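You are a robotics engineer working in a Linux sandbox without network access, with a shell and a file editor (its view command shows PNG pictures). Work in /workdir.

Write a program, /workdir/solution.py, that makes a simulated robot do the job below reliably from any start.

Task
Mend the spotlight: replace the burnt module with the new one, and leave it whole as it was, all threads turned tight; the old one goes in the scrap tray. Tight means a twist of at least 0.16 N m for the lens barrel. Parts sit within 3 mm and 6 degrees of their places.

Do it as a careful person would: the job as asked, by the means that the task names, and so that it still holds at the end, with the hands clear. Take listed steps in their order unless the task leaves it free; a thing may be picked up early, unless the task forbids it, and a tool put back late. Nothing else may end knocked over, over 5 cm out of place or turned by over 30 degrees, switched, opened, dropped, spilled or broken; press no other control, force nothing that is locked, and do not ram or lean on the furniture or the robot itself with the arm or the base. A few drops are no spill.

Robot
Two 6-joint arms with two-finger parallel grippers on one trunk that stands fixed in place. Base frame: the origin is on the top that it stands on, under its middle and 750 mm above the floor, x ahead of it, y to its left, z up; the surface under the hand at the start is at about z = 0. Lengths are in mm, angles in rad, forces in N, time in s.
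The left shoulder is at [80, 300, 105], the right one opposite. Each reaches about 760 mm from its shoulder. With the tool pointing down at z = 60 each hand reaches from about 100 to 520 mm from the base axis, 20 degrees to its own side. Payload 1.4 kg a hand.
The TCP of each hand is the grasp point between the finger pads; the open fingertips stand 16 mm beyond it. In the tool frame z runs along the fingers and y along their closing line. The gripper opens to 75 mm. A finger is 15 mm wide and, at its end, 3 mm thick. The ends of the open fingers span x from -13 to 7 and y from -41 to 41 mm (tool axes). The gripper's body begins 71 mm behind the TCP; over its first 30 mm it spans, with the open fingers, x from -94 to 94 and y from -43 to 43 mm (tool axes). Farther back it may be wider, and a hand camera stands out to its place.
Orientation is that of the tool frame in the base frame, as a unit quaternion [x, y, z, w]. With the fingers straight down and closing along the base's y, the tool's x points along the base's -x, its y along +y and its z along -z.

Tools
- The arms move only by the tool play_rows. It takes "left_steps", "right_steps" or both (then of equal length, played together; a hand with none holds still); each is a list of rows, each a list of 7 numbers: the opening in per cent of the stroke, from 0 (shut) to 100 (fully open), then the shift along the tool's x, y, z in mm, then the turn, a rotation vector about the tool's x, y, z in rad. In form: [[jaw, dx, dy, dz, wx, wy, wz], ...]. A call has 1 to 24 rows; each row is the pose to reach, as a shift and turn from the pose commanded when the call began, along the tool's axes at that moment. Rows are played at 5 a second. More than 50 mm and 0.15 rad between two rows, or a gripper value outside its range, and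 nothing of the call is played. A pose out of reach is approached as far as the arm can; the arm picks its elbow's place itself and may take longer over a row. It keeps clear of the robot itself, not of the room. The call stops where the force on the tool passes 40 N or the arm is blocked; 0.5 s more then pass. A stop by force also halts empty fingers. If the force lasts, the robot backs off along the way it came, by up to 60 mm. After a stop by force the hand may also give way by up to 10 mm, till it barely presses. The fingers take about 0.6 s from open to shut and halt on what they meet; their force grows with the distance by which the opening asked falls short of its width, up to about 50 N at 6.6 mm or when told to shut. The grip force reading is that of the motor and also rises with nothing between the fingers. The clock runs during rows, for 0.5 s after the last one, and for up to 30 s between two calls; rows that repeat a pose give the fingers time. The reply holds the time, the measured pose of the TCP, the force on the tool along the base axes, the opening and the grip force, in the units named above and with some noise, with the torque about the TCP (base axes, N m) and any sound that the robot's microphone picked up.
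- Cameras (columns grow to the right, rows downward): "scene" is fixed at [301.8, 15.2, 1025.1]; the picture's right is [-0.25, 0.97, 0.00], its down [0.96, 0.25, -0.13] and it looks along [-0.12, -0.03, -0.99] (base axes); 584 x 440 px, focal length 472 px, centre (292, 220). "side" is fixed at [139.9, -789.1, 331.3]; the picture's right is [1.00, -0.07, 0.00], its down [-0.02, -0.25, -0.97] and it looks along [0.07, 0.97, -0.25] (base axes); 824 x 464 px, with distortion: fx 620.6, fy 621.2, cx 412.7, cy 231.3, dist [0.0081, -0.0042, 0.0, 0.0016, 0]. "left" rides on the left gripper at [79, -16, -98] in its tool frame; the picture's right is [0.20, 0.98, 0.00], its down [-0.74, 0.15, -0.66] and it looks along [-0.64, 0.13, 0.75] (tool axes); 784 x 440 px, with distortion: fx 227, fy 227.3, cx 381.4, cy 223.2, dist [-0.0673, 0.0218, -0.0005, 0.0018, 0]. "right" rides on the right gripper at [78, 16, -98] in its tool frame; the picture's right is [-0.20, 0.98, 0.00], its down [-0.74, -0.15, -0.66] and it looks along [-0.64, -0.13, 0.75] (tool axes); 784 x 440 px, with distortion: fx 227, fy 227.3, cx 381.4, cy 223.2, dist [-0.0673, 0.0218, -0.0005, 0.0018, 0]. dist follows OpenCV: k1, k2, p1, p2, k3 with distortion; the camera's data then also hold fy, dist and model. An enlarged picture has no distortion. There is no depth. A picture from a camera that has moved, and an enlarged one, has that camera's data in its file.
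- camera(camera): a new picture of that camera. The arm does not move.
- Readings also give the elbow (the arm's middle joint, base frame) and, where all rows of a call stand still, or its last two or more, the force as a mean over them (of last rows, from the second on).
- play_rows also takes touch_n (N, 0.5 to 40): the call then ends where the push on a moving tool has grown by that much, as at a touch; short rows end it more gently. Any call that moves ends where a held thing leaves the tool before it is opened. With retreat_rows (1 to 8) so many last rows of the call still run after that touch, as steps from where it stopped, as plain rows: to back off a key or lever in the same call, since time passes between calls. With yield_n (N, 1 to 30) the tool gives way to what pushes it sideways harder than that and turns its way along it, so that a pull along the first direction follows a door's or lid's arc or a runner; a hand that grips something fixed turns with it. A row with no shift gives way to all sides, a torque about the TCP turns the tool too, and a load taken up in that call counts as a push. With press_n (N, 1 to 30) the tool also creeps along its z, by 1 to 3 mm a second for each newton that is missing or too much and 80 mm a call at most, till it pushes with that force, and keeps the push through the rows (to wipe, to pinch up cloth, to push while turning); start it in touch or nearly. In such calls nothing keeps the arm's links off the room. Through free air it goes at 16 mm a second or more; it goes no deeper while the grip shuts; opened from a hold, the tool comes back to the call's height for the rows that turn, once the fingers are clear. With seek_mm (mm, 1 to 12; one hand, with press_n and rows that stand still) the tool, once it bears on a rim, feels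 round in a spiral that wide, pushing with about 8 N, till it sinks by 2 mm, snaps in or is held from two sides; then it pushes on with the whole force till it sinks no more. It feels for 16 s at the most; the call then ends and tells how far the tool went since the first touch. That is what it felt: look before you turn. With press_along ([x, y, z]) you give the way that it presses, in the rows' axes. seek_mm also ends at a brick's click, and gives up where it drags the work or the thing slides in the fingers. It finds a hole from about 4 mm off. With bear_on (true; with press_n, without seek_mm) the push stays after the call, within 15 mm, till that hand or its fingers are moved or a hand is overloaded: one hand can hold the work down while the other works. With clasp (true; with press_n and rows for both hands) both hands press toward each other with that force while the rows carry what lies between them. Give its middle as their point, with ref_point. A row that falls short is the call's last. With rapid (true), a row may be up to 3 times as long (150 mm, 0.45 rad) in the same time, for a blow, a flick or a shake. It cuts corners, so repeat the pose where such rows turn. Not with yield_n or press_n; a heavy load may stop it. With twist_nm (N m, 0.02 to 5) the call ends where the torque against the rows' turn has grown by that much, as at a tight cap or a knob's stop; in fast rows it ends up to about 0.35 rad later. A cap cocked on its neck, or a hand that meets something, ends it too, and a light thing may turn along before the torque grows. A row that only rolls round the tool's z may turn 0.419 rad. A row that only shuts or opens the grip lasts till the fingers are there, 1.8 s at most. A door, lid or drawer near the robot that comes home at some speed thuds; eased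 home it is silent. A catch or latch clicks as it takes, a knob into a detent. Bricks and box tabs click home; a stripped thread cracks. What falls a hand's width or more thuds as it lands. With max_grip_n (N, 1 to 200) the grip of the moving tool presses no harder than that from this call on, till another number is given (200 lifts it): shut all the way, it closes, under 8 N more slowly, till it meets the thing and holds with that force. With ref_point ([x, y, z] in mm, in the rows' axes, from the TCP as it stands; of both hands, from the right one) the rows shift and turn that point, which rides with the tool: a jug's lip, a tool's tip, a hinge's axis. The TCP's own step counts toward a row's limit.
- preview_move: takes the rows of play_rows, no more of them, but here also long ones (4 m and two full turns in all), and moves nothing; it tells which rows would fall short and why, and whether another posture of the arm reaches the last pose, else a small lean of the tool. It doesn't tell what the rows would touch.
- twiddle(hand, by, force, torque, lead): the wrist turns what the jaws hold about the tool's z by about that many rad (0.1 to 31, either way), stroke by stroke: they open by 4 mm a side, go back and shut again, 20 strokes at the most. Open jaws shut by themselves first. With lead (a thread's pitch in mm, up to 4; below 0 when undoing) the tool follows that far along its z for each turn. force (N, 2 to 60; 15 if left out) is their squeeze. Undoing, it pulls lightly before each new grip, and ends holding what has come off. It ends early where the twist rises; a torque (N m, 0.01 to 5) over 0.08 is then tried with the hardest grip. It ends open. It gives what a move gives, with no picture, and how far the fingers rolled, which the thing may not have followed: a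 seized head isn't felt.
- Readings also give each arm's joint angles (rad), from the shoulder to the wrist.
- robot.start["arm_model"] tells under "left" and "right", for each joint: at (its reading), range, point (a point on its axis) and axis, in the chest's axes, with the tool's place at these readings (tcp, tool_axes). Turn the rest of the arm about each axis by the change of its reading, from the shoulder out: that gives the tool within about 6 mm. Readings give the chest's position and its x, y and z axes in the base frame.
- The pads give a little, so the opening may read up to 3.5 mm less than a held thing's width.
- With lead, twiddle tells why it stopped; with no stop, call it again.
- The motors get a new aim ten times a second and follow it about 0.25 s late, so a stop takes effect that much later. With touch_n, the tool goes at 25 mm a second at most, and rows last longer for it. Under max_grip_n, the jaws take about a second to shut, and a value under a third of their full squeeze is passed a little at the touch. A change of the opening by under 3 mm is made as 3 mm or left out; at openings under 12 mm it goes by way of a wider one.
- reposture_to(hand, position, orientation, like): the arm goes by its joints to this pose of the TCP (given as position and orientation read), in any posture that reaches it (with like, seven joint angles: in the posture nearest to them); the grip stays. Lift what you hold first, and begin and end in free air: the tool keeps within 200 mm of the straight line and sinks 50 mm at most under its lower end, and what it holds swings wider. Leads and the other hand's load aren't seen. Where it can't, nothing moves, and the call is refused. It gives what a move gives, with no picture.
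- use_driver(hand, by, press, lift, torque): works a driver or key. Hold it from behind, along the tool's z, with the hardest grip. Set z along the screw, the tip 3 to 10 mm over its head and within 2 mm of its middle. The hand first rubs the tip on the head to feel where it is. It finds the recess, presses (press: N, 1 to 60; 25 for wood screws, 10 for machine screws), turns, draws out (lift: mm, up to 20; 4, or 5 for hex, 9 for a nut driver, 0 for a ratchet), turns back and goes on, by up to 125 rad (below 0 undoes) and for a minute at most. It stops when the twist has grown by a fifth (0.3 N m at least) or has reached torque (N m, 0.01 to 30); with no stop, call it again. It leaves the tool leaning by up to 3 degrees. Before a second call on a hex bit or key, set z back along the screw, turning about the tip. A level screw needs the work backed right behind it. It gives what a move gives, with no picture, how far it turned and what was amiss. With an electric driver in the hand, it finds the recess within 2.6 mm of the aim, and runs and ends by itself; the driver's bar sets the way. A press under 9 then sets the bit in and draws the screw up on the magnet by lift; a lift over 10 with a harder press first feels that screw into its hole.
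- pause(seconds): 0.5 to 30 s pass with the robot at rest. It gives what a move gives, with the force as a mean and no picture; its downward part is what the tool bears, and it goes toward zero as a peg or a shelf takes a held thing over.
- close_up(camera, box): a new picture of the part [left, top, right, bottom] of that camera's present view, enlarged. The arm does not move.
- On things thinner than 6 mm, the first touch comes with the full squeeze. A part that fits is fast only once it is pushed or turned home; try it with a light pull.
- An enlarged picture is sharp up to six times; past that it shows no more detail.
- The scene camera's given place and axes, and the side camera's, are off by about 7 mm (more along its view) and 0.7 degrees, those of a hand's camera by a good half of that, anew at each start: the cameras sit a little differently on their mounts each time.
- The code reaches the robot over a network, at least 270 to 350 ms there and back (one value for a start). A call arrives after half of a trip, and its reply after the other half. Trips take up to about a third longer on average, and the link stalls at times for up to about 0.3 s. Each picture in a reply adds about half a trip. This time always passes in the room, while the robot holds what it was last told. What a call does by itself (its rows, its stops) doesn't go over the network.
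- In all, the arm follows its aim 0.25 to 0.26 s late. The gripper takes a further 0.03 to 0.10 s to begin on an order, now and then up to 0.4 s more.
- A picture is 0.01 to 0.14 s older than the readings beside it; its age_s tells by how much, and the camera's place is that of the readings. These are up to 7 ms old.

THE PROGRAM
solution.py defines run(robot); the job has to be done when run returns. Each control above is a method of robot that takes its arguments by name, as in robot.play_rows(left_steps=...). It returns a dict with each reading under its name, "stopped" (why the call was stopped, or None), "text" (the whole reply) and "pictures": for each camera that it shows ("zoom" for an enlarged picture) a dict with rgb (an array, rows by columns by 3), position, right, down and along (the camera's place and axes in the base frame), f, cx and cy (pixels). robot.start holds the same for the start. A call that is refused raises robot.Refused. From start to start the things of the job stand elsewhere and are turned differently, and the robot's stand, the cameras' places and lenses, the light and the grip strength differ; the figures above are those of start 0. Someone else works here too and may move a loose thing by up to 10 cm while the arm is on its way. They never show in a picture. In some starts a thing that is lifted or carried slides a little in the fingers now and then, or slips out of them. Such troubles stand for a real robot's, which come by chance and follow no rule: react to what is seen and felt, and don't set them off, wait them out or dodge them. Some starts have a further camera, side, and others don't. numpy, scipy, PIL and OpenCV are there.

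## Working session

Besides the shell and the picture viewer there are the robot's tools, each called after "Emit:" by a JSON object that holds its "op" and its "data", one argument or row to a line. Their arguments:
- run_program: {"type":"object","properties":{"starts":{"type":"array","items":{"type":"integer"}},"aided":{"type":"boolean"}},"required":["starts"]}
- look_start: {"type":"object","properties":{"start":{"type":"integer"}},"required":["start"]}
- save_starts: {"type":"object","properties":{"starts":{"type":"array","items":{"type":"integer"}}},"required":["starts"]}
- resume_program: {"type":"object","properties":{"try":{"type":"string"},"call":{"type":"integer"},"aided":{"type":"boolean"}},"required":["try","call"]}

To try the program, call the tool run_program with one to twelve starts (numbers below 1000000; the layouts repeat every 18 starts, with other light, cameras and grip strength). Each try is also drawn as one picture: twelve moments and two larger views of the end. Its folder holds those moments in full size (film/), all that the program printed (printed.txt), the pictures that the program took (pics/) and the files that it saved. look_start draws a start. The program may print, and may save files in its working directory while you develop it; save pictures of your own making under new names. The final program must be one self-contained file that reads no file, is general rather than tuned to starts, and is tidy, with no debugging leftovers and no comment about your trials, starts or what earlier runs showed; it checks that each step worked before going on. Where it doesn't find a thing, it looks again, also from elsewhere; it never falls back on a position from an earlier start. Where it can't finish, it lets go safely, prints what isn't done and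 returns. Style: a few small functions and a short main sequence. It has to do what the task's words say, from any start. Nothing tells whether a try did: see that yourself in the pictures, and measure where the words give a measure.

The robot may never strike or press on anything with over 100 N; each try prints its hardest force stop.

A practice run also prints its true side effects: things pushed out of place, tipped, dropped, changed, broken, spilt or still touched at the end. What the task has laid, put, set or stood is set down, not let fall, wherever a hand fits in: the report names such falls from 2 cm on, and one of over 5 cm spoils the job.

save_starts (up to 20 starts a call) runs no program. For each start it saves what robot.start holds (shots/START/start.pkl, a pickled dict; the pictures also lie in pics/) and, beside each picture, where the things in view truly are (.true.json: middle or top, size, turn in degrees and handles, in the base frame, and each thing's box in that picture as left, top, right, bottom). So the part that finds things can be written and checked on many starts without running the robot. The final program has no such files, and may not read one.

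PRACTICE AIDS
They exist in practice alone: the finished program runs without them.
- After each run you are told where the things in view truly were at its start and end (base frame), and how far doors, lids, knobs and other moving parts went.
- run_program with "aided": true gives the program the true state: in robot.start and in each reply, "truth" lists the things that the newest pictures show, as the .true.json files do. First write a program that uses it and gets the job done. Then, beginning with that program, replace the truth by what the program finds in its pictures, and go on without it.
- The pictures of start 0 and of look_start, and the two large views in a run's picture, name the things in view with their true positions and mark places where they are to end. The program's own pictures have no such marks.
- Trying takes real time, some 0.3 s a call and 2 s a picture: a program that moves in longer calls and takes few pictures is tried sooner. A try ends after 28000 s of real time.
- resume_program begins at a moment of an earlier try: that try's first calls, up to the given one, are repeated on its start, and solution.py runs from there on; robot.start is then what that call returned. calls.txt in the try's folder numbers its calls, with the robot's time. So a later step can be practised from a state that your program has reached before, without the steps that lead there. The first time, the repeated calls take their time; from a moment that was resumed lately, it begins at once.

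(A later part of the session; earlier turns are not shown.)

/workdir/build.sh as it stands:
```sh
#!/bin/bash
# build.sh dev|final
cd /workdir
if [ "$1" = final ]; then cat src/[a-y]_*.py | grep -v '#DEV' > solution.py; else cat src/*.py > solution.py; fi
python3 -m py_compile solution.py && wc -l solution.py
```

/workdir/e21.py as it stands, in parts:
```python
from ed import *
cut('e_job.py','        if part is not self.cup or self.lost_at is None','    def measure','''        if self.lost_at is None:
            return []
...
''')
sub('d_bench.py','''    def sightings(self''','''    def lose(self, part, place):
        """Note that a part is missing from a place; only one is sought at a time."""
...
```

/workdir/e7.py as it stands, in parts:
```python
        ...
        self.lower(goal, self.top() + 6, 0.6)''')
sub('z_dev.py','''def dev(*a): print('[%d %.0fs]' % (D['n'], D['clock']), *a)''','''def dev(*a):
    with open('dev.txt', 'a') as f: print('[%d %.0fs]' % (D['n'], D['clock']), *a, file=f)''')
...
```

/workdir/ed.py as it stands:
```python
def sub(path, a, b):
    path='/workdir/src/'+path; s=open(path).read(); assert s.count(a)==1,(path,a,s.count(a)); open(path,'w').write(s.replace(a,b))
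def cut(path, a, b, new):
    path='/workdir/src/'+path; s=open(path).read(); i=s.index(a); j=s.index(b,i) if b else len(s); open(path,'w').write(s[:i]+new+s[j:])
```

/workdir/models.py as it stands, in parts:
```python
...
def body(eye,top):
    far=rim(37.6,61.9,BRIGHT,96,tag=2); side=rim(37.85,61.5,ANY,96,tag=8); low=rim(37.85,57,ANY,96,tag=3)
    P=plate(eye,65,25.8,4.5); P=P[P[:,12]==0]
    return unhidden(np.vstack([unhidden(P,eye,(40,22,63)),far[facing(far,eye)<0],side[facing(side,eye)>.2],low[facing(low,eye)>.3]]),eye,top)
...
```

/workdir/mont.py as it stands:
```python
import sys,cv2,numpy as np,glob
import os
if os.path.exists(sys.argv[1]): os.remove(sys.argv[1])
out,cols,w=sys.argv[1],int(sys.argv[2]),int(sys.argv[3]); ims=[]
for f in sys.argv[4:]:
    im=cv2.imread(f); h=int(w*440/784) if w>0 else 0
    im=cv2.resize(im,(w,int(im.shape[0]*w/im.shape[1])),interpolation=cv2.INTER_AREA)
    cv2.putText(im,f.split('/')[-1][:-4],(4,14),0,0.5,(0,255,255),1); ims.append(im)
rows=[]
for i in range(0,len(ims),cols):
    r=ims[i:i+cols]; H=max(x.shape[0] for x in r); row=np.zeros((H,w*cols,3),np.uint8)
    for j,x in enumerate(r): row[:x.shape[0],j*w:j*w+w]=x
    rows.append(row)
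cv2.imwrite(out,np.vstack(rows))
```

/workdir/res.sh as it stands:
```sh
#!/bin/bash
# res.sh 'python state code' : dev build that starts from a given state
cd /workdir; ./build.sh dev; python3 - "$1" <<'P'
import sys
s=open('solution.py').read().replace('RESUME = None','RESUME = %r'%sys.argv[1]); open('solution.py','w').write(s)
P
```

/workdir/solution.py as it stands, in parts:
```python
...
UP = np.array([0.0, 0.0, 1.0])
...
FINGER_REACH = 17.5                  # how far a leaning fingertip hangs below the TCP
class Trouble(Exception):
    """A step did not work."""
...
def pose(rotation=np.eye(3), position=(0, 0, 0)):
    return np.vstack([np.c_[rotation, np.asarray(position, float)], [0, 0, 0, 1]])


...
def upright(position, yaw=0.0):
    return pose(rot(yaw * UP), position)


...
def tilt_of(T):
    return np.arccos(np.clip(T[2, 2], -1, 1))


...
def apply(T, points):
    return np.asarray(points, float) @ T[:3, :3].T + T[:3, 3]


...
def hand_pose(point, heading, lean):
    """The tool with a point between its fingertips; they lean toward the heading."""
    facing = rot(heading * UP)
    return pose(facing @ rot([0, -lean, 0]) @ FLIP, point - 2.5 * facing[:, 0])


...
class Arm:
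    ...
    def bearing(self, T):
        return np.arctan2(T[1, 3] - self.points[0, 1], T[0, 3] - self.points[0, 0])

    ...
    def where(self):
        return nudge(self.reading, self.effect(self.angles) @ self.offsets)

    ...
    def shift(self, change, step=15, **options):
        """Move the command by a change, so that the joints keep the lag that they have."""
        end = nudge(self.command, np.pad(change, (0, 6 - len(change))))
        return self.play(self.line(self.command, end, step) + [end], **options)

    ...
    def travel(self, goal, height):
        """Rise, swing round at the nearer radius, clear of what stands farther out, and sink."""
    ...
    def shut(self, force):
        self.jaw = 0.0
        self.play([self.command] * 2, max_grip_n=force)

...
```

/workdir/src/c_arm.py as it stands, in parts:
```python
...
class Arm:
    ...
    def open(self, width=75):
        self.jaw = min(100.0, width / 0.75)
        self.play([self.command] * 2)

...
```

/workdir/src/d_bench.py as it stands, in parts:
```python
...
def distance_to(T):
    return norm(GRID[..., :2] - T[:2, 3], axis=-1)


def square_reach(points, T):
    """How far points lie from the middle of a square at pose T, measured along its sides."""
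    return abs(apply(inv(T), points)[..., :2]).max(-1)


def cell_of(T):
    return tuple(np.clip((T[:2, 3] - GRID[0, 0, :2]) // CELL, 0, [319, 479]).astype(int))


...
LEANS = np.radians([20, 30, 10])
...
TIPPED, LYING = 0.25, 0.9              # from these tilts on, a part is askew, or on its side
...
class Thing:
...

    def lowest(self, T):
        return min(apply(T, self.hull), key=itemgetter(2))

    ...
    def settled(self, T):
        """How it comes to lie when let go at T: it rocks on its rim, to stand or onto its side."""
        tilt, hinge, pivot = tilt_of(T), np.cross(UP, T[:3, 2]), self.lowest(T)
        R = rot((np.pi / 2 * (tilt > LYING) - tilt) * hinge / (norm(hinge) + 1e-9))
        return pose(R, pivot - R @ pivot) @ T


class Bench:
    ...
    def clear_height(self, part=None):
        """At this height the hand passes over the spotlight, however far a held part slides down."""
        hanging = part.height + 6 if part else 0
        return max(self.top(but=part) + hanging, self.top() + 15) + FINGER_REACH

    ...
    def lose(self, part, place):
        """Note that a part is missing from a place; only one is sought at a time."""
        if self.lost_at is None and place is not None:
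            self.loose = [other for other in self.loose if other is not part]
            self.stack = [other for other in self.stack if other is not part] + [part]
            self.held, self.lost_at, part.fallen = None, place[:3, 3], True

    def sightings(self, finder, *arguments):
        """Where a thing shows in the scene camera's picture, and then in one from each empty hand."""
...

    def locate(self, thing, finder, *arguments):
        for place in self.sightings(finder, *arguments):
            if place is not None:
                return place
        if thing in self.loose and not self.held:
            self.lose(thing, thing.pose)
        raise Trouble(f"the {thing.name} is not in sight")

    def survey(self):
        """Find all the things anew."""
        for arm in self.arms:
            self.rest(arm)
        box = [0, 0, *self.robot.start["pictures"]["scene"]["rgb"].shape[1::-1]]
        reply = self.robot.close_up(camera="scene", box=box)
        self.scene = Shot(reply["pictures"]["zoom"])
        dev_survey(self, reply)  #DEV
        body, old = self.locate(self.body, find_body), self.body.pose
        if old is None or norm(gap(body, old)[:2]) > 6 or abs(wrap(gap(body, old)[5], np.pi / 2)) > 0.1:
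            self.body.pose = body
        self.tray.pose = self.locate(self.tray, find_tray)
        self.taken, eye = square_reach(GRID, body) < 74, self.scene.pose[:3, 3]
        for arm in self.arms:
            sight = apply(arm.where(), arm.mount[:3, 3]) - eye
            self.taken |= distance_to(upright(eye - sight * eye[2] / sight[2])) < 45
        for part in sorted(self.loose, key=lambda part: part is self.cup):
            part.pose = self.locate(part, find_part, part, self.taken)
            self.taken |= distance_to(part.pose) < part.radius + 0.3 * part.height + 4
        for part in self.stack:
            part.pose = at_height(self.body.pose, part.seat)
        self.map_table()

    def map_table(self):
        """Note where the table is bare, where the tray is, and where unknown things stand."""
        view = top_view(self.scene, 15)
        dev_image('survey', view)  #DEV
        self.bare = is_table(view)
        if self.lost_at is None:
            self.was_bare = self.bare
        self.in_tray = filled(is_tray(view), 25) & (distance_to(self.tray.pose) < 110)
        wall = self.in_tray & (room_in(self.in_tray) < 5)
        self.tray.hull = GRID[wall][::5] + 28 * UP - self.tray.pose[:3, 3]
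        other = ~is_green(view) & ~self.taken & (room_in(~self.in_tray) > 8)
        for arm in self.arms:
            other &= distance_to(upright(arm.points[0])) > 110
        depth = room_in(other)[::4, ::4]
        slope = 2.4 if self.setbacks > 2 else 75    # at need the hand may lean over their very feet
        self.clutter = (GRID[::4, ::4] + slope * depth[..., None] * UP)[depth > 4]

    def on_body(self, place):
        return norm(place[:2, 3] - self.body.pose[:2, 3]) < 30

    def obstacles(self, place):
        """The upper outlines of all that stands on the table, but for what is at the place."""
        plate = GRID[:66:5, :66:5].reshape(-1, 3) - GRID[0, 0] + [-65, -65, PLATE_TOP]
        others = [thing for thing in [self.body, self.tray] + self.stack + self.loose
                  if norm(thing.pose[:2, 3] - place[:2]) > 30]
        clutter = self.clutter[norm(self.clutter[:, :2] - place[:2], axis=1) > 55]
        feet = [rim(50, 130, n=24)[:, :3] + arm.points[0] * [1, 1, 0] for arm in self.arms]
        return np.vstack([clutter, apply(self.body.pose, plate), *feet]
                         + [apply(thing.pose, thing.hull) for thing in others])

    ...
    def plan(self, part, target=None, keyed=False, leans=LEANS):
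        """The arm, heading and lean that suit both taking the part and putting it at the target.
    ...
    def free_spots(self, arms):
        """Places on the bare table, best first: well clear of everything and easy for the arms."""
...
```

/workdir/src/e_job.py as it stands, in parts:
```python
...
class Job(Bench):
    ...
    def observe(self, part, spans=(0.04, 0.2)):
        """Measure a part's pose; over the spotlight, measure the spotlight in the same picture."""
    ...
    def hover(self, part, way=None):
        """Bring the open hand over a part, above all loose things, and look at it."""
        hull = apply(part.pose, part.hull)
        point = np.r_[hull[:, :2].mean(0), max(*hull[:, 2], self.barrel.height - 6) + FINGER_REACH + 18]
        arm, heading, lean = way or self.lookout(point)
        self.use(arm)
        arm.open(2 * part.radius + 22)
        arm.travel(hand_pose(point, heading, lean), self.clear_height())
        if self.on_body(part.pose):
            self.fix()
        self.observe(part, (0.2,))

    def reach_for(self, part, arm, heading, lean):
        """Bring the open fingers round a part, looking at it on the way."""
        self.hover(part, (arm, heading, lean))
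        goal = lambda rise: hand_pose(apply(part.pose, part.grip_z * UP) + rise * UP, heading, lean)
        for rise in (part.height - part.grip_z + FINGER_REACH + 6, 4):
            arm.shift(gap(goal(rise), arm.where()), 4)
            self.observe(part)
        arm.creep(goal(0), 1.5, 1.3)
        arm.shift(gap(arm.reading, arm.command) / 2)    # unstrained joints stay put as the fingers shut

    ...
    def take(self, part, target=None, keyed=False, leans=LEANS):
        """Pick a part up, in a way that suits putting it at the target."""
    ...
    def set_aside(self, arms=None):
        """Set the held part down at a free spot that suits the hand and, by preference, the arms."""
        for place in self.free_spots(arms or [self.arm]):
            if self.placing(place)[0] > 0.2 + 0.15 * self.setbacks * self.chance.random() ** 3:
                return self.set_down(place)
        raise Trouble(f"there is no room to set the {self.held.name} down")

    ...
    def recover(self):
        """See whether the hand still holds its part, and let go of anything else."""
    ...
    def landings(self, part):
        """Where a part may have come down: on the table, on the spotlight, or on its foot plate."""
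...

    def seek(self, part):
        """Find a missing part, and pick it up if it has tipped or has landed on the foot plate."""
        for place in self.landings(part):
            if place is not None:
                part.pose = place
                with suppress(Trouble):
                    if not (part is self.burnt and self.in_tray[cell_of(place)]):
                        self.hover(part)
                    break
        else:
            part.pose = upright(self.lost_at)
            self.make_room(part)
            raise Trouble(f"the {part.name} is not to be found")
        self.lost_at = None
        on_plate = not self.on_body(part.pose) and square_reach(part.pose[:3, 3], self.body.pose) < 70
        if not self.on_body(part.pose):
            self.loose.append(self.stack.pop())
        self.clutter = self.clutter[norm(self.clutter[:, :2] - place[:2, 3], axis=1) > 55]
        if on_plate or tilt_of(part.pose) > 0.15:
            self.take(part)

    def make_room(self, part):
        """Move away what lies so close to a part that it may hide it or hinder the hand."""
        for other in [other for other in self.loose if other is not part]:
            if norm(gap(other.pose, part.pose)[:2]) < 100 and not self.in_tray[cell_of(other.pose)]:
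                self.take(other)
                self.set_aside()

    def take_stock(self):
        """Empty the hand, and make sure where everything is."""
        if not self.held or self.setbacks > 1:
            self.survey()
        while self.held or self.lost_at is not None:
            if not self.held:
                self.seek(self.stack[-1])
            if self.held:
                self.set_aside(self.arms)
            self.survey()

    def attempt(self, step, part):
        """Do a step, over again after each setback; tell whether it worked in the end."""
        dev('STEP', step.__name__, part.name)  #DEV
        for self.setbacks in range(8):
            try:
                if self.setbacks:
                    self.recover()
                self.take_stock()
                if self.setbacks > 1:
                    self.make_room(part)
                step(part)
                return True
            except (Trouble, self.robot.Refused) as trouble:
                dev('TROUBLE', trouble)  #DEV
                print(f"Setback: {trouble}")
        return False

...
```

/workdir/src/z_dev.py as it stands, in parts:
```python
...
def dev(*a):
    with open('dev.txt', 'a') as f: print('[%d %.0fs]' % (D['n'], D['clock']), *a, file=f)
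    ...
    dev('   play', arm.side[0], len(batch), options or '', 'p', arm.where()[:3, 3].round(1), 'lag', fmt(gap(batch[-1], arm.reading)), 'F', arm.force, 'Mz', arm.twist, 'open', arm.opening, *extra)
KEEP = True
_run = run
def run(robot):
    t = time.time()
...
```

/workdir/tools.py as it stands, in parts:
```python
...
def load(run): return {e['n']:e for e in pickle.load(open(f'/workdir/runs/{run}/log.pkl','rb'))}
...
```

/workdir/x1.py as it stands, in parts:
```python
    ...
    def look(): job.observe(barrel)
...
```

Emit:
{"op": "run_program", "data": {
  "starts": [212,213,214,215,216,217,218,219,220,221,222,223],
  "aided": false
}}

```text
start 212: the program ran to its end; ended at 675 s after 326 calls; force stops 0; side effects: none; picture: runs/058_start212/film.png
truly, at the start (base frame, mm): spotlight body middle [209.0, 45.0, 41.0], turned -85.0 degrees; new module middle [230.0, -195.0, 9.0], turned 159.0 degrees; reflector cup middle [209.0, 45.0, 96.0], turned -85.0 degrees; lens barrel middle [209.0, 45.0, 91.0], turned -85.0 degrees; burnt module middle [209.0, 45.0, 83.0], turned -85.0 degrees; scrap top [305.0, 290.0, 4.0], turned -87.0 degrees; scrap tray middle [305.0, 290.0, 14.0], turned -87.0 degrees; blue tote middle [675.0, -400.0, 50.0], turned -91.0 degrees; leaflet middle [641.0, 98.0, 133.0], turned -101.0 degrees
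truly, at the end (base frame, mm): spotlight body middle [209.0, 45.0, 41.0], turned -85.0 degrees; new module middle [209.0, 45.0, 83.0], turned -85.0 degrees; reflector cup middle [209.0, 45.0, 96.0], turned -85.0 degrees; lens barrel middle [209.0, 45.0, 91.0], turned -126.0 degrees; burnt module middle [307.0, 294.0, 13.0], turned -27.0 degrees; scrap top [305.0, 290.0, 4.0], turned -87.0 degrees; scrap tray middle [305.0, 290.0, 14.0], turned -87.0 degrees; blue tote middle [675.0, -400.0, 50.0], turned -91.0 degrees

start 213: the program ran to its end; ended at 737 s after 375 calls; force stops 0; side effects: none; picture: runs/058_start213/film.png
truly, at the start (base frame, mm): spotlight body middle [384.0, -144.0, 41.0], turned -164.0 degrees; new module middle [241.0, -182.0, 9.0], turned 99.0 degrees; reflector cup middle [384.0, -144.0, 96.0], turned -164.0 degrees; lens barrel middle [384.0, -144.0, 91.0], turned -164.0 degrees; burnt module middle [384.0, -144.0, 83.0], turned -164.0 degrees; scrap top [305.0, 140.0, 4.0], turned -87.0 degrees; scrap tray middle [305.0, 140.0, 14.0], turned -87.0 degrees; leaflet middle [651.0, -120.0, 133.0], turned -79.0 degrees; blue tote middle [675.0, -550.0, 50.0], turned -91.0 degrees
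truly, at the end (base frame, mm): spotlight body middle [384.0, -144.0, 41.0], turned -164.0 degrees; new module middle [383.0, -144.0, 83.0], turned 15.0 degrees; reflector cup middle [383.0, -144.0, 96.0], turned -171.0 degrees; lens barrel middle [384.0, -144.0, 91.0], turned -180.0 degrees; burnt module middle [308.0, 143.0, 13.0], turned -128.0 degrees; scrap top [305.0, 140.0, 4.0], turned -87.0 degrees; scrap tray middle [305.0, 140.0, 14.0], turned -87.0 degrees; blue tote middle [675.0, -550.0, 50.0], turned -91.0 degrees
Setback: the lens barrel is not where it should be

start 214: the program ran to its end; ended at 973 s after 366 calls; force stops 0; side effects: none; picture: runs/058_start214/film.png
truly, at the start (base frame, mm): spotlight body middle [359.0, 42.0, 41.0], turned -136.0 degrees; new module middle [250.0, -205.0, 9.0], turned -159.0 degrees; reflector cup middle [359.0, 42.0, 96.0], turned -136.0 degrees; lens barrel middle [359.0, 42.0, 91.0], turned -136.0 degrees; burnt module middle [359.0, 42.0, 83.0], turned -136.0 degrees; scrap top [305.0, 290.0, 4.0], turned -87.0 degrees; scrap tray middle [305.0, 290.0, 14.0], turned -87.0 degrees; blue tote middle [675.0, -400.0, 50.0], turned -91.0 degrees; leaflet middle [669.0, 31.0, 133.0], turned -100.0 degrees
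truly, at the end (base frame, mm): spotlight body middle [359.0, 42.0, 41.0], turned -136.0 degrees; new module middle [359.0, 42.0, 83.0], turned -136.0 degrees; reflector cup middle [267.0, -4.0, 20.0], turned -119.0 degrees; lens barrel middle [224.0, 47.0, 27.0], turned 77.0 degrees; burnt module middle [309.0, 290.0, 13.0], turned -67.0 degrees; scrap top [305.0, 290.0, 4.0], turned -87.0 degrees; scrap tray middle [305.0, 290.0, 14.0], turned -87.0 degrees; blue tote middle [675.0, -400.0, 50.0], turned -91.0 degrees
Setback: the part slipped from the left hand
Setback: the part slipped from the right hand
Setback: no hand can get at the reflector cup
Setback: the reflector cup is not in sight
Setback: no hand can get at the reflector cup
Setback: the reflector cup is not in sight
Setback: no hand can get at the reflector cup
Setback: the reflector cup is not in sight
Setback: no hand can get at the reflector cup
Not done: put_on reflector cup, screw_on lens barrel, scrap burnt module

start 215: the program ran to its end; ended at 667 s after 332 calls; force stops 0; side effects: none; picture: runs/058_start215/film.png
truly, at the start (base frame, mm): spotlight body middle [286.0, 85.0, 41.0], turned -40.0 degrees; new module middle [441.0, -25.0, 9.0], turned -92.0 degrees; reflector cup middle [286.0, 85.0, 96.0], turned -40.0 degrees; lens barrel middle [286.0, 85.0, 91.0], turned -40.0 degrees; burnt module middle [286.0, 85.0, 83.0], turned -40.0 degrees; scrap top [305.0, 290.0, 4.0], turned -87.0 degrees; scrap tray middle [305.0, 290.0, 14.0], turned -87.0 degrees; blue tote middle [675.0, -400.0, 50.0], turned -91.0 degrees; leaflet middle [667.0, 32.0, 133.0], turned -90.0 degrees
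truly, at the end (base frame, mm): spotlight body middle [286.0, 85.0, 41.0], turned -40.0 degrees; new module middle [286.0, 85.0, 83.0], turned -40.0 degrees; reflector cup middle [286.0, 85.0, 96.0], turned -102.0 degrees; lens barrel middle [286.0, 85.0, 91.0], turned -81.0 degrees; burnt module middle [309.0, 288.0, 13.0], turned 2.0 degrees; scrap top [305.0, 290.0, 4.0], turned -87.0 degrees; scrap tray middle [305.0, 290.0, 14.0], turned -87.0 degrees; blue tote middle [675.0, -400.0, 50.0], turned -91.0 degrees

start 216: the program ran to its end; ended at 772 s after 366 calls; force stops 0; side effects: none; picture: runs/058_start216/film.png
truly, at the start (base frame, mm): spotlight body middle [235.0, 17.0, 41.0], turned -67.0 degrees; new module middle [192.0, -181.0, 9.0], turned -35.0 degrees; reflector cup middle [235.0, 17.0, 96.0], turned -67.0 degrees; lens barrel middle [235.0, 17.0, 91.0], turned -67.0 degrees; burnt module middle [235.0, 17.0, 83.0], turned -67.0 degrees; scrap top [255.0, 290.0, 4.0], turned -87.0 degrees; scrap tray middle [255.0, 290.0, 14.0], turned -87.0 degrees; leaflet middle [570.0, 91.0, 133.0], turned -76.0 degrees; blue tote middle [625.0, -400.0, 50.0], turned -91.0 degrees
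truly, at the end (base frame, mm): spotlight body middle [235.0, 17.0, 41.0], turned -67.0 degrees; new module middle [235.0, 17.0, 83.0], turned -67.0 degrees; reflector cup middle [235.0, 17.0, 96.0], turned -69.0 degrees; lens barrel middle [235.0, 17.0, 91.0], turned -104.0 degrees; burnt module middle [255.0, 278.0, 13.0], turned 75.0 degrees; scrap top [255.0, 290.0, 4.0], turned -87.0 degrees; scrap tray middle [255.0, 290.0, 14.0], turned -87.0 degrees; blue tote middle [625.0, -400.0, 50.0], turned -91.0 degrees
Setback: the new module is not where it should be

start 217: the program ran to its end; ended at 692 s after 319 calls; force stops 0; side effects: none; picture: runs/058_start217/film.png
truly, at the start (base frame, mm): spotlight body middle [155.0, -66.0, 41.0], turned -50.0 degrees; new module middle [218.0, -205.0, 9.0], turned -7.0 degrees; reflector cup middle [155.0, -66.0, 96.0], turned -50.0 degrees; lens barrel middle [155.0, -66.0, 91.0], turned -50.0 degrees; burnt module middle [155.0, -66.0, 83.0], turned -50.0 degrees; scrap top [205.0, 140.0, 4.0], turned -87.0 degrees; scrap tray middle [205.0, 140.0, 14.0], turned -87.0 degrees; leaflet middle [430.0, -43.0, 133.0], turned -77.0 degrees; blue tote middle [575.0, -550.0, 50.0], turned -91.0 degrees
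truly, at the end (base frame, mm): spotlight body middle [155.0, -66.0, 41.0], turned -50.0 degrees; new module middle [155.0, -66.0, 83.0], turned 130.0 degrees; reflector cup middle [155.0, -66.0, 96.0], turned -48.0 degrees; lens barrel middle [155.0, -66.0, 91.0], turned -88.0 degrees; burnt module middle [205.0, 133.0, 13.0], turned -45.0 degrees; scrap top [205.0, 140.0, 4.0], turned -87.0 degrees; blue tote middle [575.0, -550.0, 50.0], turned -91.0 degrees; scrap tray middle [205.0, 140.0, 14.0], turned -87.0 degrees

start 218: the program ran to its end; ended at 792 s after 372 calls; force stops 0; side effects: none; picture: runs/058_start218/film.png
truly, at the start (base frame, mm): spotlight body middle [363.0, -54.0, 41.0], turned -63.0 degrees; new module middle [355.0, -259.0, 9.0], turned -86.0 degrees; reflector cup middle [363.0, -54.0, 96.0], turned -63.0 degrees; lens barrel middle [363.0, -54.0, 91.0], turned -63.0 degrees; burnt module middle [363.0, -54.0, 83.0], turned -63.0 degrees; scrap top [305.0, 140.0, 4.0], turned -87.0 degrees; scrap tray middle [305.0, 140.0, 14.0], turned -87.0 degrees; leaflet middle [612.0, -120.0, 133.0], turned -93.0 degrees; blue tote middle [675.0, -550.0, 50.0], turned -91.0 degrees
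truly, at the end (base frame, mm): spotlight body middle [363.0, -54.0, 41.0], turned -63.0 degrees; new module middle [363.0, -54.0, 83.0], turned -63.0 degrees; reflector cup middle [363.0, -54.0, 96.0], turned -28.0 degrees; lens barrel middle [363.0, -54.0, 91.0], turned -109.0 degrees; burnt module middle [308.0, 141.0, 13.0], turned -48.0 degrees; scrap top [305.0, 140.0, 4.0], turned -87.0 degrees; scrap tray middle [305.0, 140.0, 14.0], turned -87.0 degrees
Setback: the reflector cup is not where it should be

start 219: the program ran to its end; ended at 742 s after 363 calls; force stops 0; side effects: none; picture: runs/058_start219/film.png
truly, at the start (base frame, mm): spotlight body middle [207.0, -152.0, 41.0], turned -27.0 degrees; new module middle [221.0, 116.0, 9.0], turned -40.0 degrees; reflector cup middle [206.0, -152.0, 96.0], turned -27.0 degrees; lens barrel middle [207.0, -152.0, 91.0], turned -27.0 degrees; burnt module middle [207.0, -152.0, 83.0], turned -27.0 degrees; scrap top [205.0, 240.0, 4.0], turned -87.0 degrees; scrap tray middle [205.0, 240.0, 14.0], turned -87.0 degrees; blue tote middle [575.0, -450.0, 50.0], turned -91.0 degrees; leaflet middle [569.0, -62.0, 133.0], turned -93.0 degrees
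truly, at the end (base frame, mm): spotlight body middle [207.0, -152.0, 41.0], turned -27.0 degrees; new module middle [206.0, -153.0, 83.0], turned -27.0 degrees; reflector cup middle [206.0, -153.0, 96.0], turned -47.0 degrees; lens barrel middle [207.0, -152.0, 91.0], turned -73.0 degrees; burnt module middle [207.0, 243.0, 13.0], turned 98.0 degrees; scrap top [205.0, 240.0, 4.0], turned -87.0 degrees; scrap tray middle [205.0, 240.0, 14.0], turned -87.0 degrees; blue tote middle [575.0, -450.0, 50.0], turned -91.0 degrees
Setback: the part slipped from the right hand

start 220: the program ran to its end; ended at 680 s after 333 calls; force stops 0; side effects: none; picture: runs/058_start220/film.png
truly, at the start (base frame, mm): spotlight body middle [274.0, -203.0, 41.0], turned -104.0 degrees; new module middle [316.0, 16.0, 9.0], turned 176.0 degrees; reflector cup middle [274.0, -203.0, 96.0], turned -104.0 degrees; lens barrel middle [274.0, -203.0, 91.0], turned -104.0 degrees; burnt module middle [274.0, -203.0, 83.0], turned -104.0 degrees; scrap top [255.0, 190.0, 4.0], turned -87.0 degrees; scrap tray middle [255.0, 190.0, 14.0], turned -87.0 degrees; blue tote middle [625.0, -500.0, 50.0], turned -91.0 degrees; leaflet middle [642.0, 0.0, 133.0], turned -85.0 degrees
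truly, at the end (base frame, mm): spotlight body middle [274.0, -203.0, 41.0], turned -104.0 degrees; new module middle [274.0, -203.0, 83.0], turned 76.0 degrees; reflector cup middle [274.0, -203.0, 96.0], turned -107.0 degrees; lens barrel middle [274.0, -203.0, 91.0], turned -144.0 degrees; burnt module middle [258.0, 189.0, 13.0], turned -19.0 degrees; scrap top [255.0, 190.0, 4.0], turned -87.0 degrees; scrap tray middle [255.0, 190.0, 14.0], turned -87.0 degrees; blue tote middle [625.0, -500.0, 50.0], turned -91.0 degrees
Setback: the right hand cannot bring the burnt module to its place

start 221: the program ran to its end; ended at 718 s after 360 calls; force stops 0; side effects: none; picture: runs/058_start221/film.png
truly, at the start (base frame, mm): spotlight body middle [157.0, 0.0, 41.0], turned -137.0 degrees; new module middle [286.0, -195.0, 9.0], turned -151.0 degrees; reflector cup middle [157.0, 0.0, 96.0], turned -137.0 degrees; lens barrel middle [157.0, 0.0, 91.0], turned -137.0 degrees; burnt module middle [157.0, 0.0, 83.0], turned -137.0 degrees; scrap top [255.0, 240.0, 4.0], turned -87.0 degrees; scrap tray middle [255.0, 240.0, 14.0], turned -87.0 degrees; leaflet middle [546.0, 127.0, 133.0], turned -106.0 degrees; blue tote middle [625.0, -450.0, 50.0], turned -91.0 degrees
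truly, at the end (base frame, mm): spotlight body middle [157.0, 0.0, 41.0], turned -138.0 degrees; new module middle [157.0, 0.0, 83.0], turned -137.0 degrees; reflector cup middle [158.0, 0.0, 96.0], turned 151.0 degrees; lens barrel middle [157.0, 0.0, 91.0], turned -171.0 degrees; burnt module middle [252.0, 240.0, 13.0], turned -23.0 degrees; scrap top [255.0, 240.0, 4.0], turned -87.0 degrees; scrap tray middle [255.0, 240.0, 14.0], turned -87.0 degrees; blue tote middle [625.0, -450.0, 50.0], turned -91.0 degrees; leaflet middle [546.0, 127.0, 133.0], turned -106.0 degrees

start 222: the program ran to its end; ended at 671 s after 333 calls; force stops 0; side effects: none; picture: runs/058_start222/film.png
truly, at the start (base frame, mm): spotlight body middle [264.0, -79.0, 41.0], turned -87.0 degrees; new module middle [294.0, -197.0, 9.0], turned -170.0 degrees; reflector cup middle [264.0, -79.0, 96.0], turned -87.0 degrees; lens barrel middle [264.0, -79.0, 91.0], turned -87.0 degrees; burnt module middle [264.0, -79.0, 83.0], turned -87.0 degrees; scrap top [255.0, 140.0, 4.0], turned -87.0 degrees; scrap tray middle [255.0, 140.0, 14.0], turned -87.0 degrees; leaflet middle [565.0, 14.0, 133.0], turned -104.0 degrees; blue tote middle [625.0, -550.0, 50.0], turned -91.0 degrees
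truly, at the end (base frame, mm): spotlight body middle [264.0, -79.0, 41.0], turned -87.0 degrees; new module middle [264.0, -79.0, 83.0], turned 93.0 degrees; reflector cup middle [264.0, -79.0, 96.0], turned -90.0 degrees; lens barrel middle [264.0, -79.0, 91.0], turned -127.0 degrees; burnt module middle [255.0, 134.0, 13.0], turned -66.0 degrees; scrap top [255.0, 140.0, 4.0], turned -87.0 degrees; scrap tray middle [255.0, 140.0, 14.0], turned -87.0 degrees; blue tote middle [625.0, -550.0, 50.0], turned -91.0 degrees

start 223: the program ran to its end; ended at 637 s after 301 calls; force stops 0; side effects: none; picture: runs/058_start223/film.png
truly, at the start (base frame, mm): spotlight body middle [364.0, -111.0, 41.0], turned -63.0 degrees; new module middle [239.0, -255.0, 9.0], turned -54.0 degrees; reflector cup middle [364.0, -111.0, 96.0], turned -63.0 degrees; lens barrel middle [364.0, -111.0, 91.0], turned -63.0 degrees; burnt module middle [364.0, -111.0, 83.0], turned -63.0 degrees; scrap top [305.0, 140.0, 4.0], turned -87.0 degrees; scrap tray middle [305.0, 140.0, 14.0], turned -87.0 degrees; leaflet middle [607.0, -154.0, 133.0], turned -95.0 degrees; blue tote middle [675.0, -550.0, 50.0], turned -91.0 degrees
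truly, at the end (base frame, mm): spotlight body middle [364.0, -111.0, 41.0], turned -63.0 degrees; new module middle [365.0, -111.0, 83.0], turned -63.0 degrees; reflector cup middle [365.0, -112.0, 96.0], turned -62.0 degrees; lens barrel middle [364.0, -111.0, 91.0], turned -99.0 degrees; burnt module middle [307.0, 135.0, 13.0], turned -32.0 degrees; scrap top [305.0, 140.0, 4.0], turned -87.0 degrees; scrap tray middle [305.0, 140.0, 14.0], turned -87.0 degrees; blue tote middle [675.0, -550.0, 50.0], turned -91.0 degrees
```

```bash
cd /workdir && python3 - <<'EOF'
import glob,subprocess
run='058_start214'
calls=[l.split() for l in open(f'runs/{run}/calls.txt') if l[0].isdigit()]
pics=sorted(glob.glob(f'runs/{run}/pics/*zoom*.png'))
k=0
for c in calls:
    if c[3]=='close_up': k+=1
    if c[3]=='pause': print(c,k)
import json
sc=[i for i,p in enumerate(pics) if json.load(open(p[:-3]+'json'))['position'][2]>800]
print(sc)
subprocess.run(['python3','mont.py','v/a.png','4','470']+[pics[i] for i in sc[:12]])
EOF
```

```text
['97', '211.8', 's', 'pause'] 26
['266', '574.7', 's', 'pause'] 75
['282', '646.2', 's', 'pause'] 80
['296', '689.7', 's', 'pause'] 84
['309', '752.7', 's', 'pause'] 89
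['323', '795.6', 's', 'pause'] 93
['336', '858.2', 's', 'pause'] 98
['350', '901.3', 's', 'pause'] 102
['363', '964.0', 's', 'pause'] 107
[0, 26, 37, 38, 47, 57, 70, 75, 80, 84, 89, 93, 98, 102]
```

View /workdir/v/a.png

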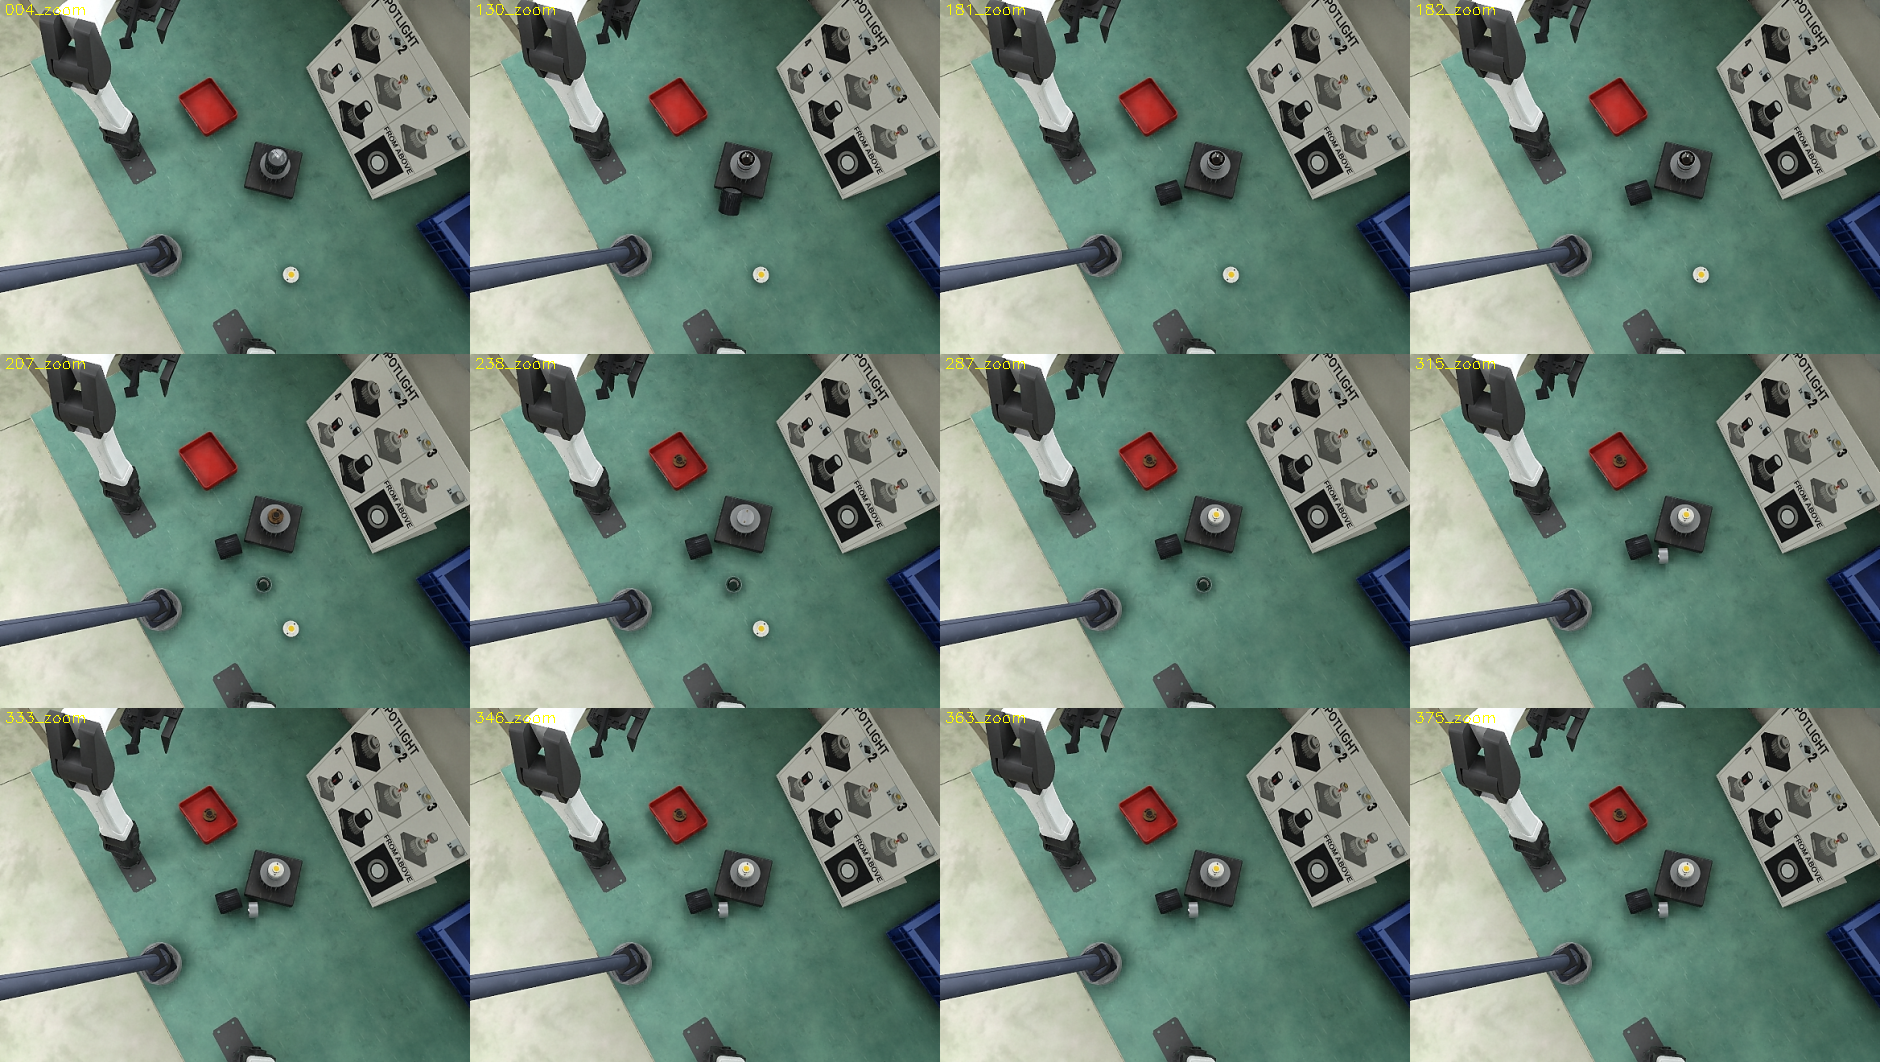

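```bash
cd /workdir && cat > /tmp/p.py <<'EOF'
from ed import *
# survey keeps what is known to lie askew
sub('d_bench.py', """            part.pose = self.locate(part, find_part, part, self.taken)
            self.taken |= distance_to(part.pose) < part.radius + 0.3 * part.height + 4
""", """            if not self.askew(part):
                part.pose = self.locate(part, find_part, part, self.taken)
            self.taken |= distance_to(upright(part.middle())) < part.radius + 0.3 * part.height + 4
""")
sub('d_bench.py', '''        """Find all the things anew."""''', '''        """Find all the things anew, but for parts that lie askew: only a close look tells their pose."""''')
sub('d_bench.py', """            self.was_bare = self.bare
""", """            self.was_bare = self.bare | self.taken
""")
sub('d_bench.py', """    def lowest(self, T):
""", """    def middle(self):
        return apply(self.pose, self.height / 2 * UP)

    def lowest(self, T):
""")
sub('d_bench.py', """    def obstacles(self, place):
""", """    def askew(self, part):
        \"\"\"Has a loose part tipped, or landed on the foot plate?\"\"\"
        return part.fallen and (tilt_of(part.pose) > 0.15 or square_reach(part.middle(), self.body.pose) < 70)

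    def obstacles(self, place):
""")
sub('e_job.py', """        hull = apply(part.pose, part.hull)
        point = np.r_[hull[:, :2].mean(0), max(*hull[:, 2], self.barrel.height - 6) + FINGER_REACH + 18]
""", """        top = max(*apply(part.pose, part.hull)[:, 2], self.barrel.height - 6)
        point = np.r_[part.middle()[:2], top + FINGER_REACH + 18]
""")
sub('e_job.py', """    def reach_for(self, part, arm, heading, lean):
        \"\"\"Bring the open fingers round a part, looking at it on the way.\"\"\"
        self.hover(part, (arm, heading, lean))
        goal = lambda rise: hand_pose(apply(part.pose, part.grip_z * UP) + rise * UP, heading, lean)
        for rise in (part.height - part.grip_z + FINGER_REACH + 6, 4):
""", """    def reach_for(self, part, arm, heading, lean, grip_z=None):
        \"\"\"Bring the open fingers round a part, looking at it on the way.\"\"\"
        self.hover(part, (arm, heading, lean))
        grip_z = grip_z or part.grip_z
        goal = lambda rise: hand_pose(apply(part.pose, grip_z * UP) + rise * UP, heading, lean)
        for rise in (part.height - grip_z + FINGER_REACH + 6, 4):
""")
cut('e_job.py', "    def seek(self, part):", "    def make_room(self, part):", '''    def seek(self, part):
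        """Find a missing part; take it off if it sits crooked on the spotlight."""
        for place in self.landings(part):
            if place is not None:
                part.pose = place
                with suppress(Trouble):
                    if not (part is self.burnt and self.in_tray[cell_of(place)]):
                        self.hover(part)
                    break
        else:
            part.pose = upright(self.lost_at)
            self.make_room(part)
            raise Trouble(f"the {part.name} is not to be found")
        self.lost_at = None
        if not self.on_body(part.pose):
            self.loose.append(self.stack.pop())
        elif tilt_of(part.pose) > 0.15:
            self.take(part)

    def pull_out(self, part):
        """Take a lying part by its two ends, and lay it down where the fingers fit round it."""
        across, height = np.arctan2(part.pose[0, 2], -part.pose[1, 2]), self.clear_height(part)
        ways = [(self.ease(arm, part.middle(), heading, lean, height), arm, heading, lean)
                for arm in self.arms for heading in (across, across + np.pi) for lean in LEANS]
        ease, arm, heading, lean = max(ways, key=itemgetter(0))
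        goal = self.open_ground(part, arm, lean)
        dev('pull out', [(round(w[0], 2), w[1].side, round(np.degrees(w[2])), round(np.degrees(w[3]))) for w in ways if w[0] > 0], goal)  #DEV
        if ease <= 0 or goal is None or tilt_of(part.pose) < LYING:
            self.make_room(part)
            raise Trouble(f"no hand can get at the {part.name}")
        self.reach_for(part, arm, heading, lean, part.height / 2)
        arm.shut(part.grip_n)
        grasp = inv(arm.where()) @ part.pose
        arm.travel(upright(25 * UP) @ goal, height)
        arm.shift(-60 * UP, 3, touch_n=5)
        part.pose = part.settled(arm.where() @ grasp)
        arm.open(part.height + 20)
        arm.shift(60 * UP)
        self.observe(part)

    def retrieve(self, part):
        try:
            self.plan(part)
            if FORCE_PULL and tilt_of(part.pose) > LYING: raise Trouble()  #DEV
        except Trouble:
            self.pull_out(part)
        self.take(part)

''')
cut('e_job.py', "    def take_stock(self):", "    def attempt(self, step, part):", '''    def take_stock(self):
        """Empty the hand, make sure where everything is, and stand up what lies askew."""
        for _ in range(12):
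            if self.held:
                self.set_aside(self.arms)
            self.survey()
            if self.lost_at is not None:
                self.seek(self.stack[-1])
            elif any(map(self.askew, self.loose)):
                self.retrieve(next(filter(self.askew, self.loose)))
            else:
                return
        raise Trouble("the parts do not stay where they are put")

''')
sub('e_job.py', """                if self.setbacks:
                    self.recover()
""", """                if self.setbacks:
                    self.recover()
                if self.held and self.setbacks > 1:
                    self.survey()
""")
s=open('src/d_bench.py').read().rstrip('\n')
s+='''

    def open_ground(self, part, arm, lean):
        """A pose for the hand to lay a part down from a grip by its ends, so that it can then be
        taken along its axis."""
        height = self.clear_height(part)
        for place in self.free_spots([arm]):
            point = place[:3, 3] + part.radius * UP
            for side in (-1, 1):
                heading = arm.bearing(place) + side
                if min(self.ease(arm, point, heading, lean, height),
                       self.ease(arm, point, heading - side * np.pi / 2, LEANS[1], height)) > 0.3:
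                    return hand_pose(point, heading, lean)
        return None


'''
open('src/d_bench.py','w').write(s)
sub('z_dev.py', "KEEP = True\n", "KEEP = True\nFORCE_PULL = False\n")
EOF
cat ed.py; PYTHONPATH=/workdir python3 /tmp/p.py && ./build.sh dev && grep -n -B3 -A3 'the work' solution.py | head -20; cat exp_drop.py
```

```text
def sub(path, a, b):
    path='/workdir/src/'+path; s=open(path).read(); assert s.count(a)==1,(path,a,s.count(a)); open(path,'w').write(s.replace(a,b))
def cut(path, a, b, new):
    path='/workdir/src/'+path; s=open(path).read(); i=s.index(a); j=s.index(b,i) if b else len(s); open(path,'w').write(s[:i]+new+s[j:])
1493 solution.py
914-        return None
915-
916-
917:# ---------------------------------------------------------------- the work
918-
919-class Job(Bench):
920-    def use(self, arm):

_carry, _play = Job.carry, Arm.play
def _armed(self, place, z, keyed=False):
    if 'rng' not in D: D['rng'], D['dropped'] = np.random.default_rng(int(abs(sum(self.robot.start['right_position']) * 1000 + self.body.pose[0, 3]))), []
    key = self.held.name, self.on_body(place)
    D['drop'] = not self.setbacks and key not in D['dropped'] and D['rng'].random() < 0.6
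    if D['drop']: D['dropped'].append(key); dev('WILL DROP', key)
    try: return _carry(self, place, z, keyed)
    finally: D['drop'] = False
def _dropping(self, commands, **options):
    if D.get('drop') and len(commands) > 6:
        D['drop'] = False
        k = D['rng'].integers(2, len(commands) - 2)
        _play(self, commands[:k])
        self.jaw = min(100, (self.opening + 12) / 0.75)
        try: _play(self, commands[k:k + 2])
        except Trouble: pass
        dev('DROPPED at', self.where()[:3, 3])
        raise Trouble('DROPPED')
    return _play(self, commands, **options)
Job.carry, Arm.play = _armed, _dropping
```

```bash
cd /workdir && cat > /tmp/p.py <<'EOF'
from ed import *
sub('e_job.py', """                if self.held and self.setbacks > 1:
                    self.survey()
""", "")
sub('e_job.py', """        for _ in range(12):
            if self.held:
                self.set_aside(self.arms)
""", """        if self.held and self.setbacks > 1:
            self.survey()
        for _ in range(12):
            if self.held:
                self.set_aside(self.arms)
""")
sub('d_bench.py', """        return part.fallen and (tilt_of(part.pose) > 0.15 or square_reach(part.middle(), self.body.pose) < 70)
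""", """        return part.fallen and (tilt_of(part.pose) > 0.15
                                or square_reach(part.middle(), self.body.pose) < 70)
""")
EOF
PYTHONPATH=/workdir python3 /tmp/p.py && ./res.sh 'j.stack=[j.new]; j.loose=[j.barrel,j.burnt]; j.barrel.pose=upright([224,47,0]); j.barrel.fallen=True; j.lose(j.cup, upright([275,-20,100])); j.was_bare=distance_to(upright([270,-10,0]))<45; j.skip=4' ; sed -n 264,270p runs/058_start214/calls.txt
```

```text
1494 solution.py
264 569.0 s close_up
265 572.8 s play_rows
266 574.7 s pause
267 576.1 s play_rows
268 581.9 s play_rows
269 583.3 s play_rows
270 583.7 s close_up
```

Emit:
{"op": "resume_program", "data": {
  "try": "058_start214",
  "call": 269,
  "aided": true
}}

```text
start 214: the program ran to its end; ended at 824 s after 82 calls; force stops 0; side effects: none; picture: runs/059_start214/film.png
truly, at the start (base frame, mm): spotlight body middle [359.0, 42.0, 41.0], turned -136.0 degrees; new module middle [250.0, -205.0, 9.0], turned -159.0 degrees; reflector cup middle [359.0, 42.0, 96.0], turned -136.0 degrees; lens barrel middle [359.0, 42.0, 91.0], turned -136.0 degrees; burnt module middle [359.0, 42.0, 83.0], turned -136.0 degrees; scrap top [305.0, 290.0, 4.0], turned -87.0 degrees; scrap tray middle [305.0, 290.0, 14.0], turned -87.0 degrees; blue tote middle [675.0, -400.0, 50.0], turned -91.0 degrees; leaflet middle [669.0, 31.0, 133.0], turned -100.0 degrees
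truly, at the end (base frame, mm): spotlight body middle [359.0, 42.0, 41.0], turned -136.0 degrees; new module middle [359.0, 42.0, 83.0], turned -136.0 degrees; reflector cup middle [267.0, -4.0, 20.0], turned -119.0 degrees; lens barrel middle [224.0, 47.0, 27.0], turned 77.0 degrees; burnt module middle [309.0, 290.0, 13.0], turned -67.0 degrees; scrap top [305.0, 290.0, 4.0], turned -87.0 degrees; scrap tray middle [305.0, 290.0, 14.0], turned -87.0 degrees; blue tote middle [675.0, -400.0, 50.0], turned -91.0 degrees
Setback: the lens barrel is not in sight
Setback: the lens barrel is not in sight
Setback: the lens barrel is not in sight
Setback: the lens barrel is not in sight
Setback: the lens barrel is not in sight
Setback: the lens barrel is not in sight
Setback: the lens barrel is not in sight
Setback: the lens barrel is not where it should be
Not done: put_on reflector cup, screw_on lens barrel, scrap burnt module
```

```bash
cd /workdir && grep -v '   play' runs/059_start214/dev.txt | cut -c1-200 | (head -14; echo ...; tail -22)
```

```text
[0 0s] STEP put_on reflector cup
[0 0s] find body 0.8437094 [356.  42.]
[0 0s] find tray 57.181396 [299.27 284.09   0.  ]
[0 0s] find lens barrel 0.9040533 [214.  40.   0.] [34.49 36.45 38.39] next 0.6686296
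[1 597s] find lens barrel 0.9797233 [238.  80.   0.] [38.25 40.68 41.96] next 0.40363616
[2 607s] find lens barrel 0.9204823 [224.  62.   0.] [39.19 41.63 43.18] next 0.4960542
[2 607s] TROUBLE the lens barrel is not in sight
[2 607s] find body 0.84413856 [358.  40.]
[2 607s] find tray 56.0 [299.57 285.43   0.  ]
[2 607s] find lens barrel 0.8884093 [214.  40.   0.] [34.71 37.13 39.1 ] next 0.6461001
[3 618s] find lens barrel 0.9706237 [248.  78.   0.] [37.13 39.71 40.77] next 0.41594845
[4 629s] find lens barrel 0.8796327 [224.  62.   0.] [39.07 41.41 43.03] next 0.52675533
[4 629s] TROUBLE the lens barrel is not in sight
[4 629s] find body 0.84511214 [356.  42.]
...
```

```bash
cd /workdir && cat > /tmp/p.py <<'EOF'
from ed import *
cut('d_bench.py', "    def locate(self, thing, finder, *arguments):", "    def survey(self):", '''    def locate(self, thing, finder, *arguments):
        """Where a thing is. A loose part that does not show is left to a closer look."""
        for place in self.sightings(finder, *arguments):
            if place is not None:
                return place
        if thing not in self.loose or thing.pose is None:
            raise Trouble(f"the {thing.name} is not in sight")
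        if not (self.held or thing.fallen):
            self.lose(thing, thing.pose)
        return thing.pose

''')
sub('d_bench.py', """            self.taken |= distance_to(upright(part.middle())) < part.radius + 0.3 * part.height + 4
""", """            if part in self.loose:
                self.taken |= distance_to(upright(part.middle())) < part.radius + 0.3 * part.height + 4
""")
sub('d_bench.py', '''        """Find all the things anew, but for parts that lie askew: only a close look tells their pose."""''', '''        """Find all the things anew, but for parts that lie askew: those take a close look."""''')
EOF
PYTHONPATH=/workdir python3 /tmp/p.py && ./res.sh 'j.stack=[j.new]; j.loose=[j.barrel,j.burnt]; j.barrel.pose=upright([224,47,0]); j.barrel.fallen=True; j.lose(j.cup, upright([275,-20,100])); j.was_bare=distance_to(upright([270,-10,0]))<45; j.skip=4'
```

```text
1498 solution.py
```

Emit:
{"op": "resume_program", "data": {
  "try": "058_start214",
  "call": 269,
  "aided": true
}}

```text
start 214: the program ran to its end; ended at 1445 s after 364 calls; force stops 0; side effects: none; picture: runs/060_start214/film.png
truly, at the start (base frame, mm): spotlight body middle [359.0, 42.0, 41.0], turned -136.0 degrees; new module middle [250.0, -205.0, 9.0], turned -159.0 degrees; reflector cup middle [359.0, 42.0, 96.0], turned -136.0 degrees; lens barrel middle [359.0, 42.0, 91.0], turned -136.0 degrees; burnt module middle [359.0, 42.0, 83.0], turned -136.0 degrees; scrap top [305.0, 290.0, 4.0], turned -87.0 degrees; scrap tray middle [305.0, 290.0, 14.0], turned -87.0 degrees; blue tote middle [675.0, -400.0, 50.0], turned -91.0 degrees; leaflet middle [669.0, 31.0, 133.0], turned -100.0 degrees
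truly, at the end (base frame, mm): spotlight body middle [359.0, 42.0, 41.0], turned -136.0 degrees; new module middle [359.0, 42.0, 83.0], turned -136.0 degrees; reflector cup middle [359.0, 43.0, 96.0], turned -143.0 degrees; lens barrel middle [359.0, 42.0, 91.0], turned 161.0 degrees; burnt module middle [309.0, 290.0, 13.0], turned -67.0 degrees; scrap top [305.0, 290.0, 4.0], turned -87.0 degrees; scrap tray middle [305.0, 290.0, 14.0], turned -87.0 degrees; blue tote middle [675.0, -400.0, 50.0], turned -91.0 degrees
Setback: the right arm did not get where it was sent
Setback: the reflector cup is not where it should be
Setback: the part slipped from the right hand
Setback: the lens barrel is not where it should be
```

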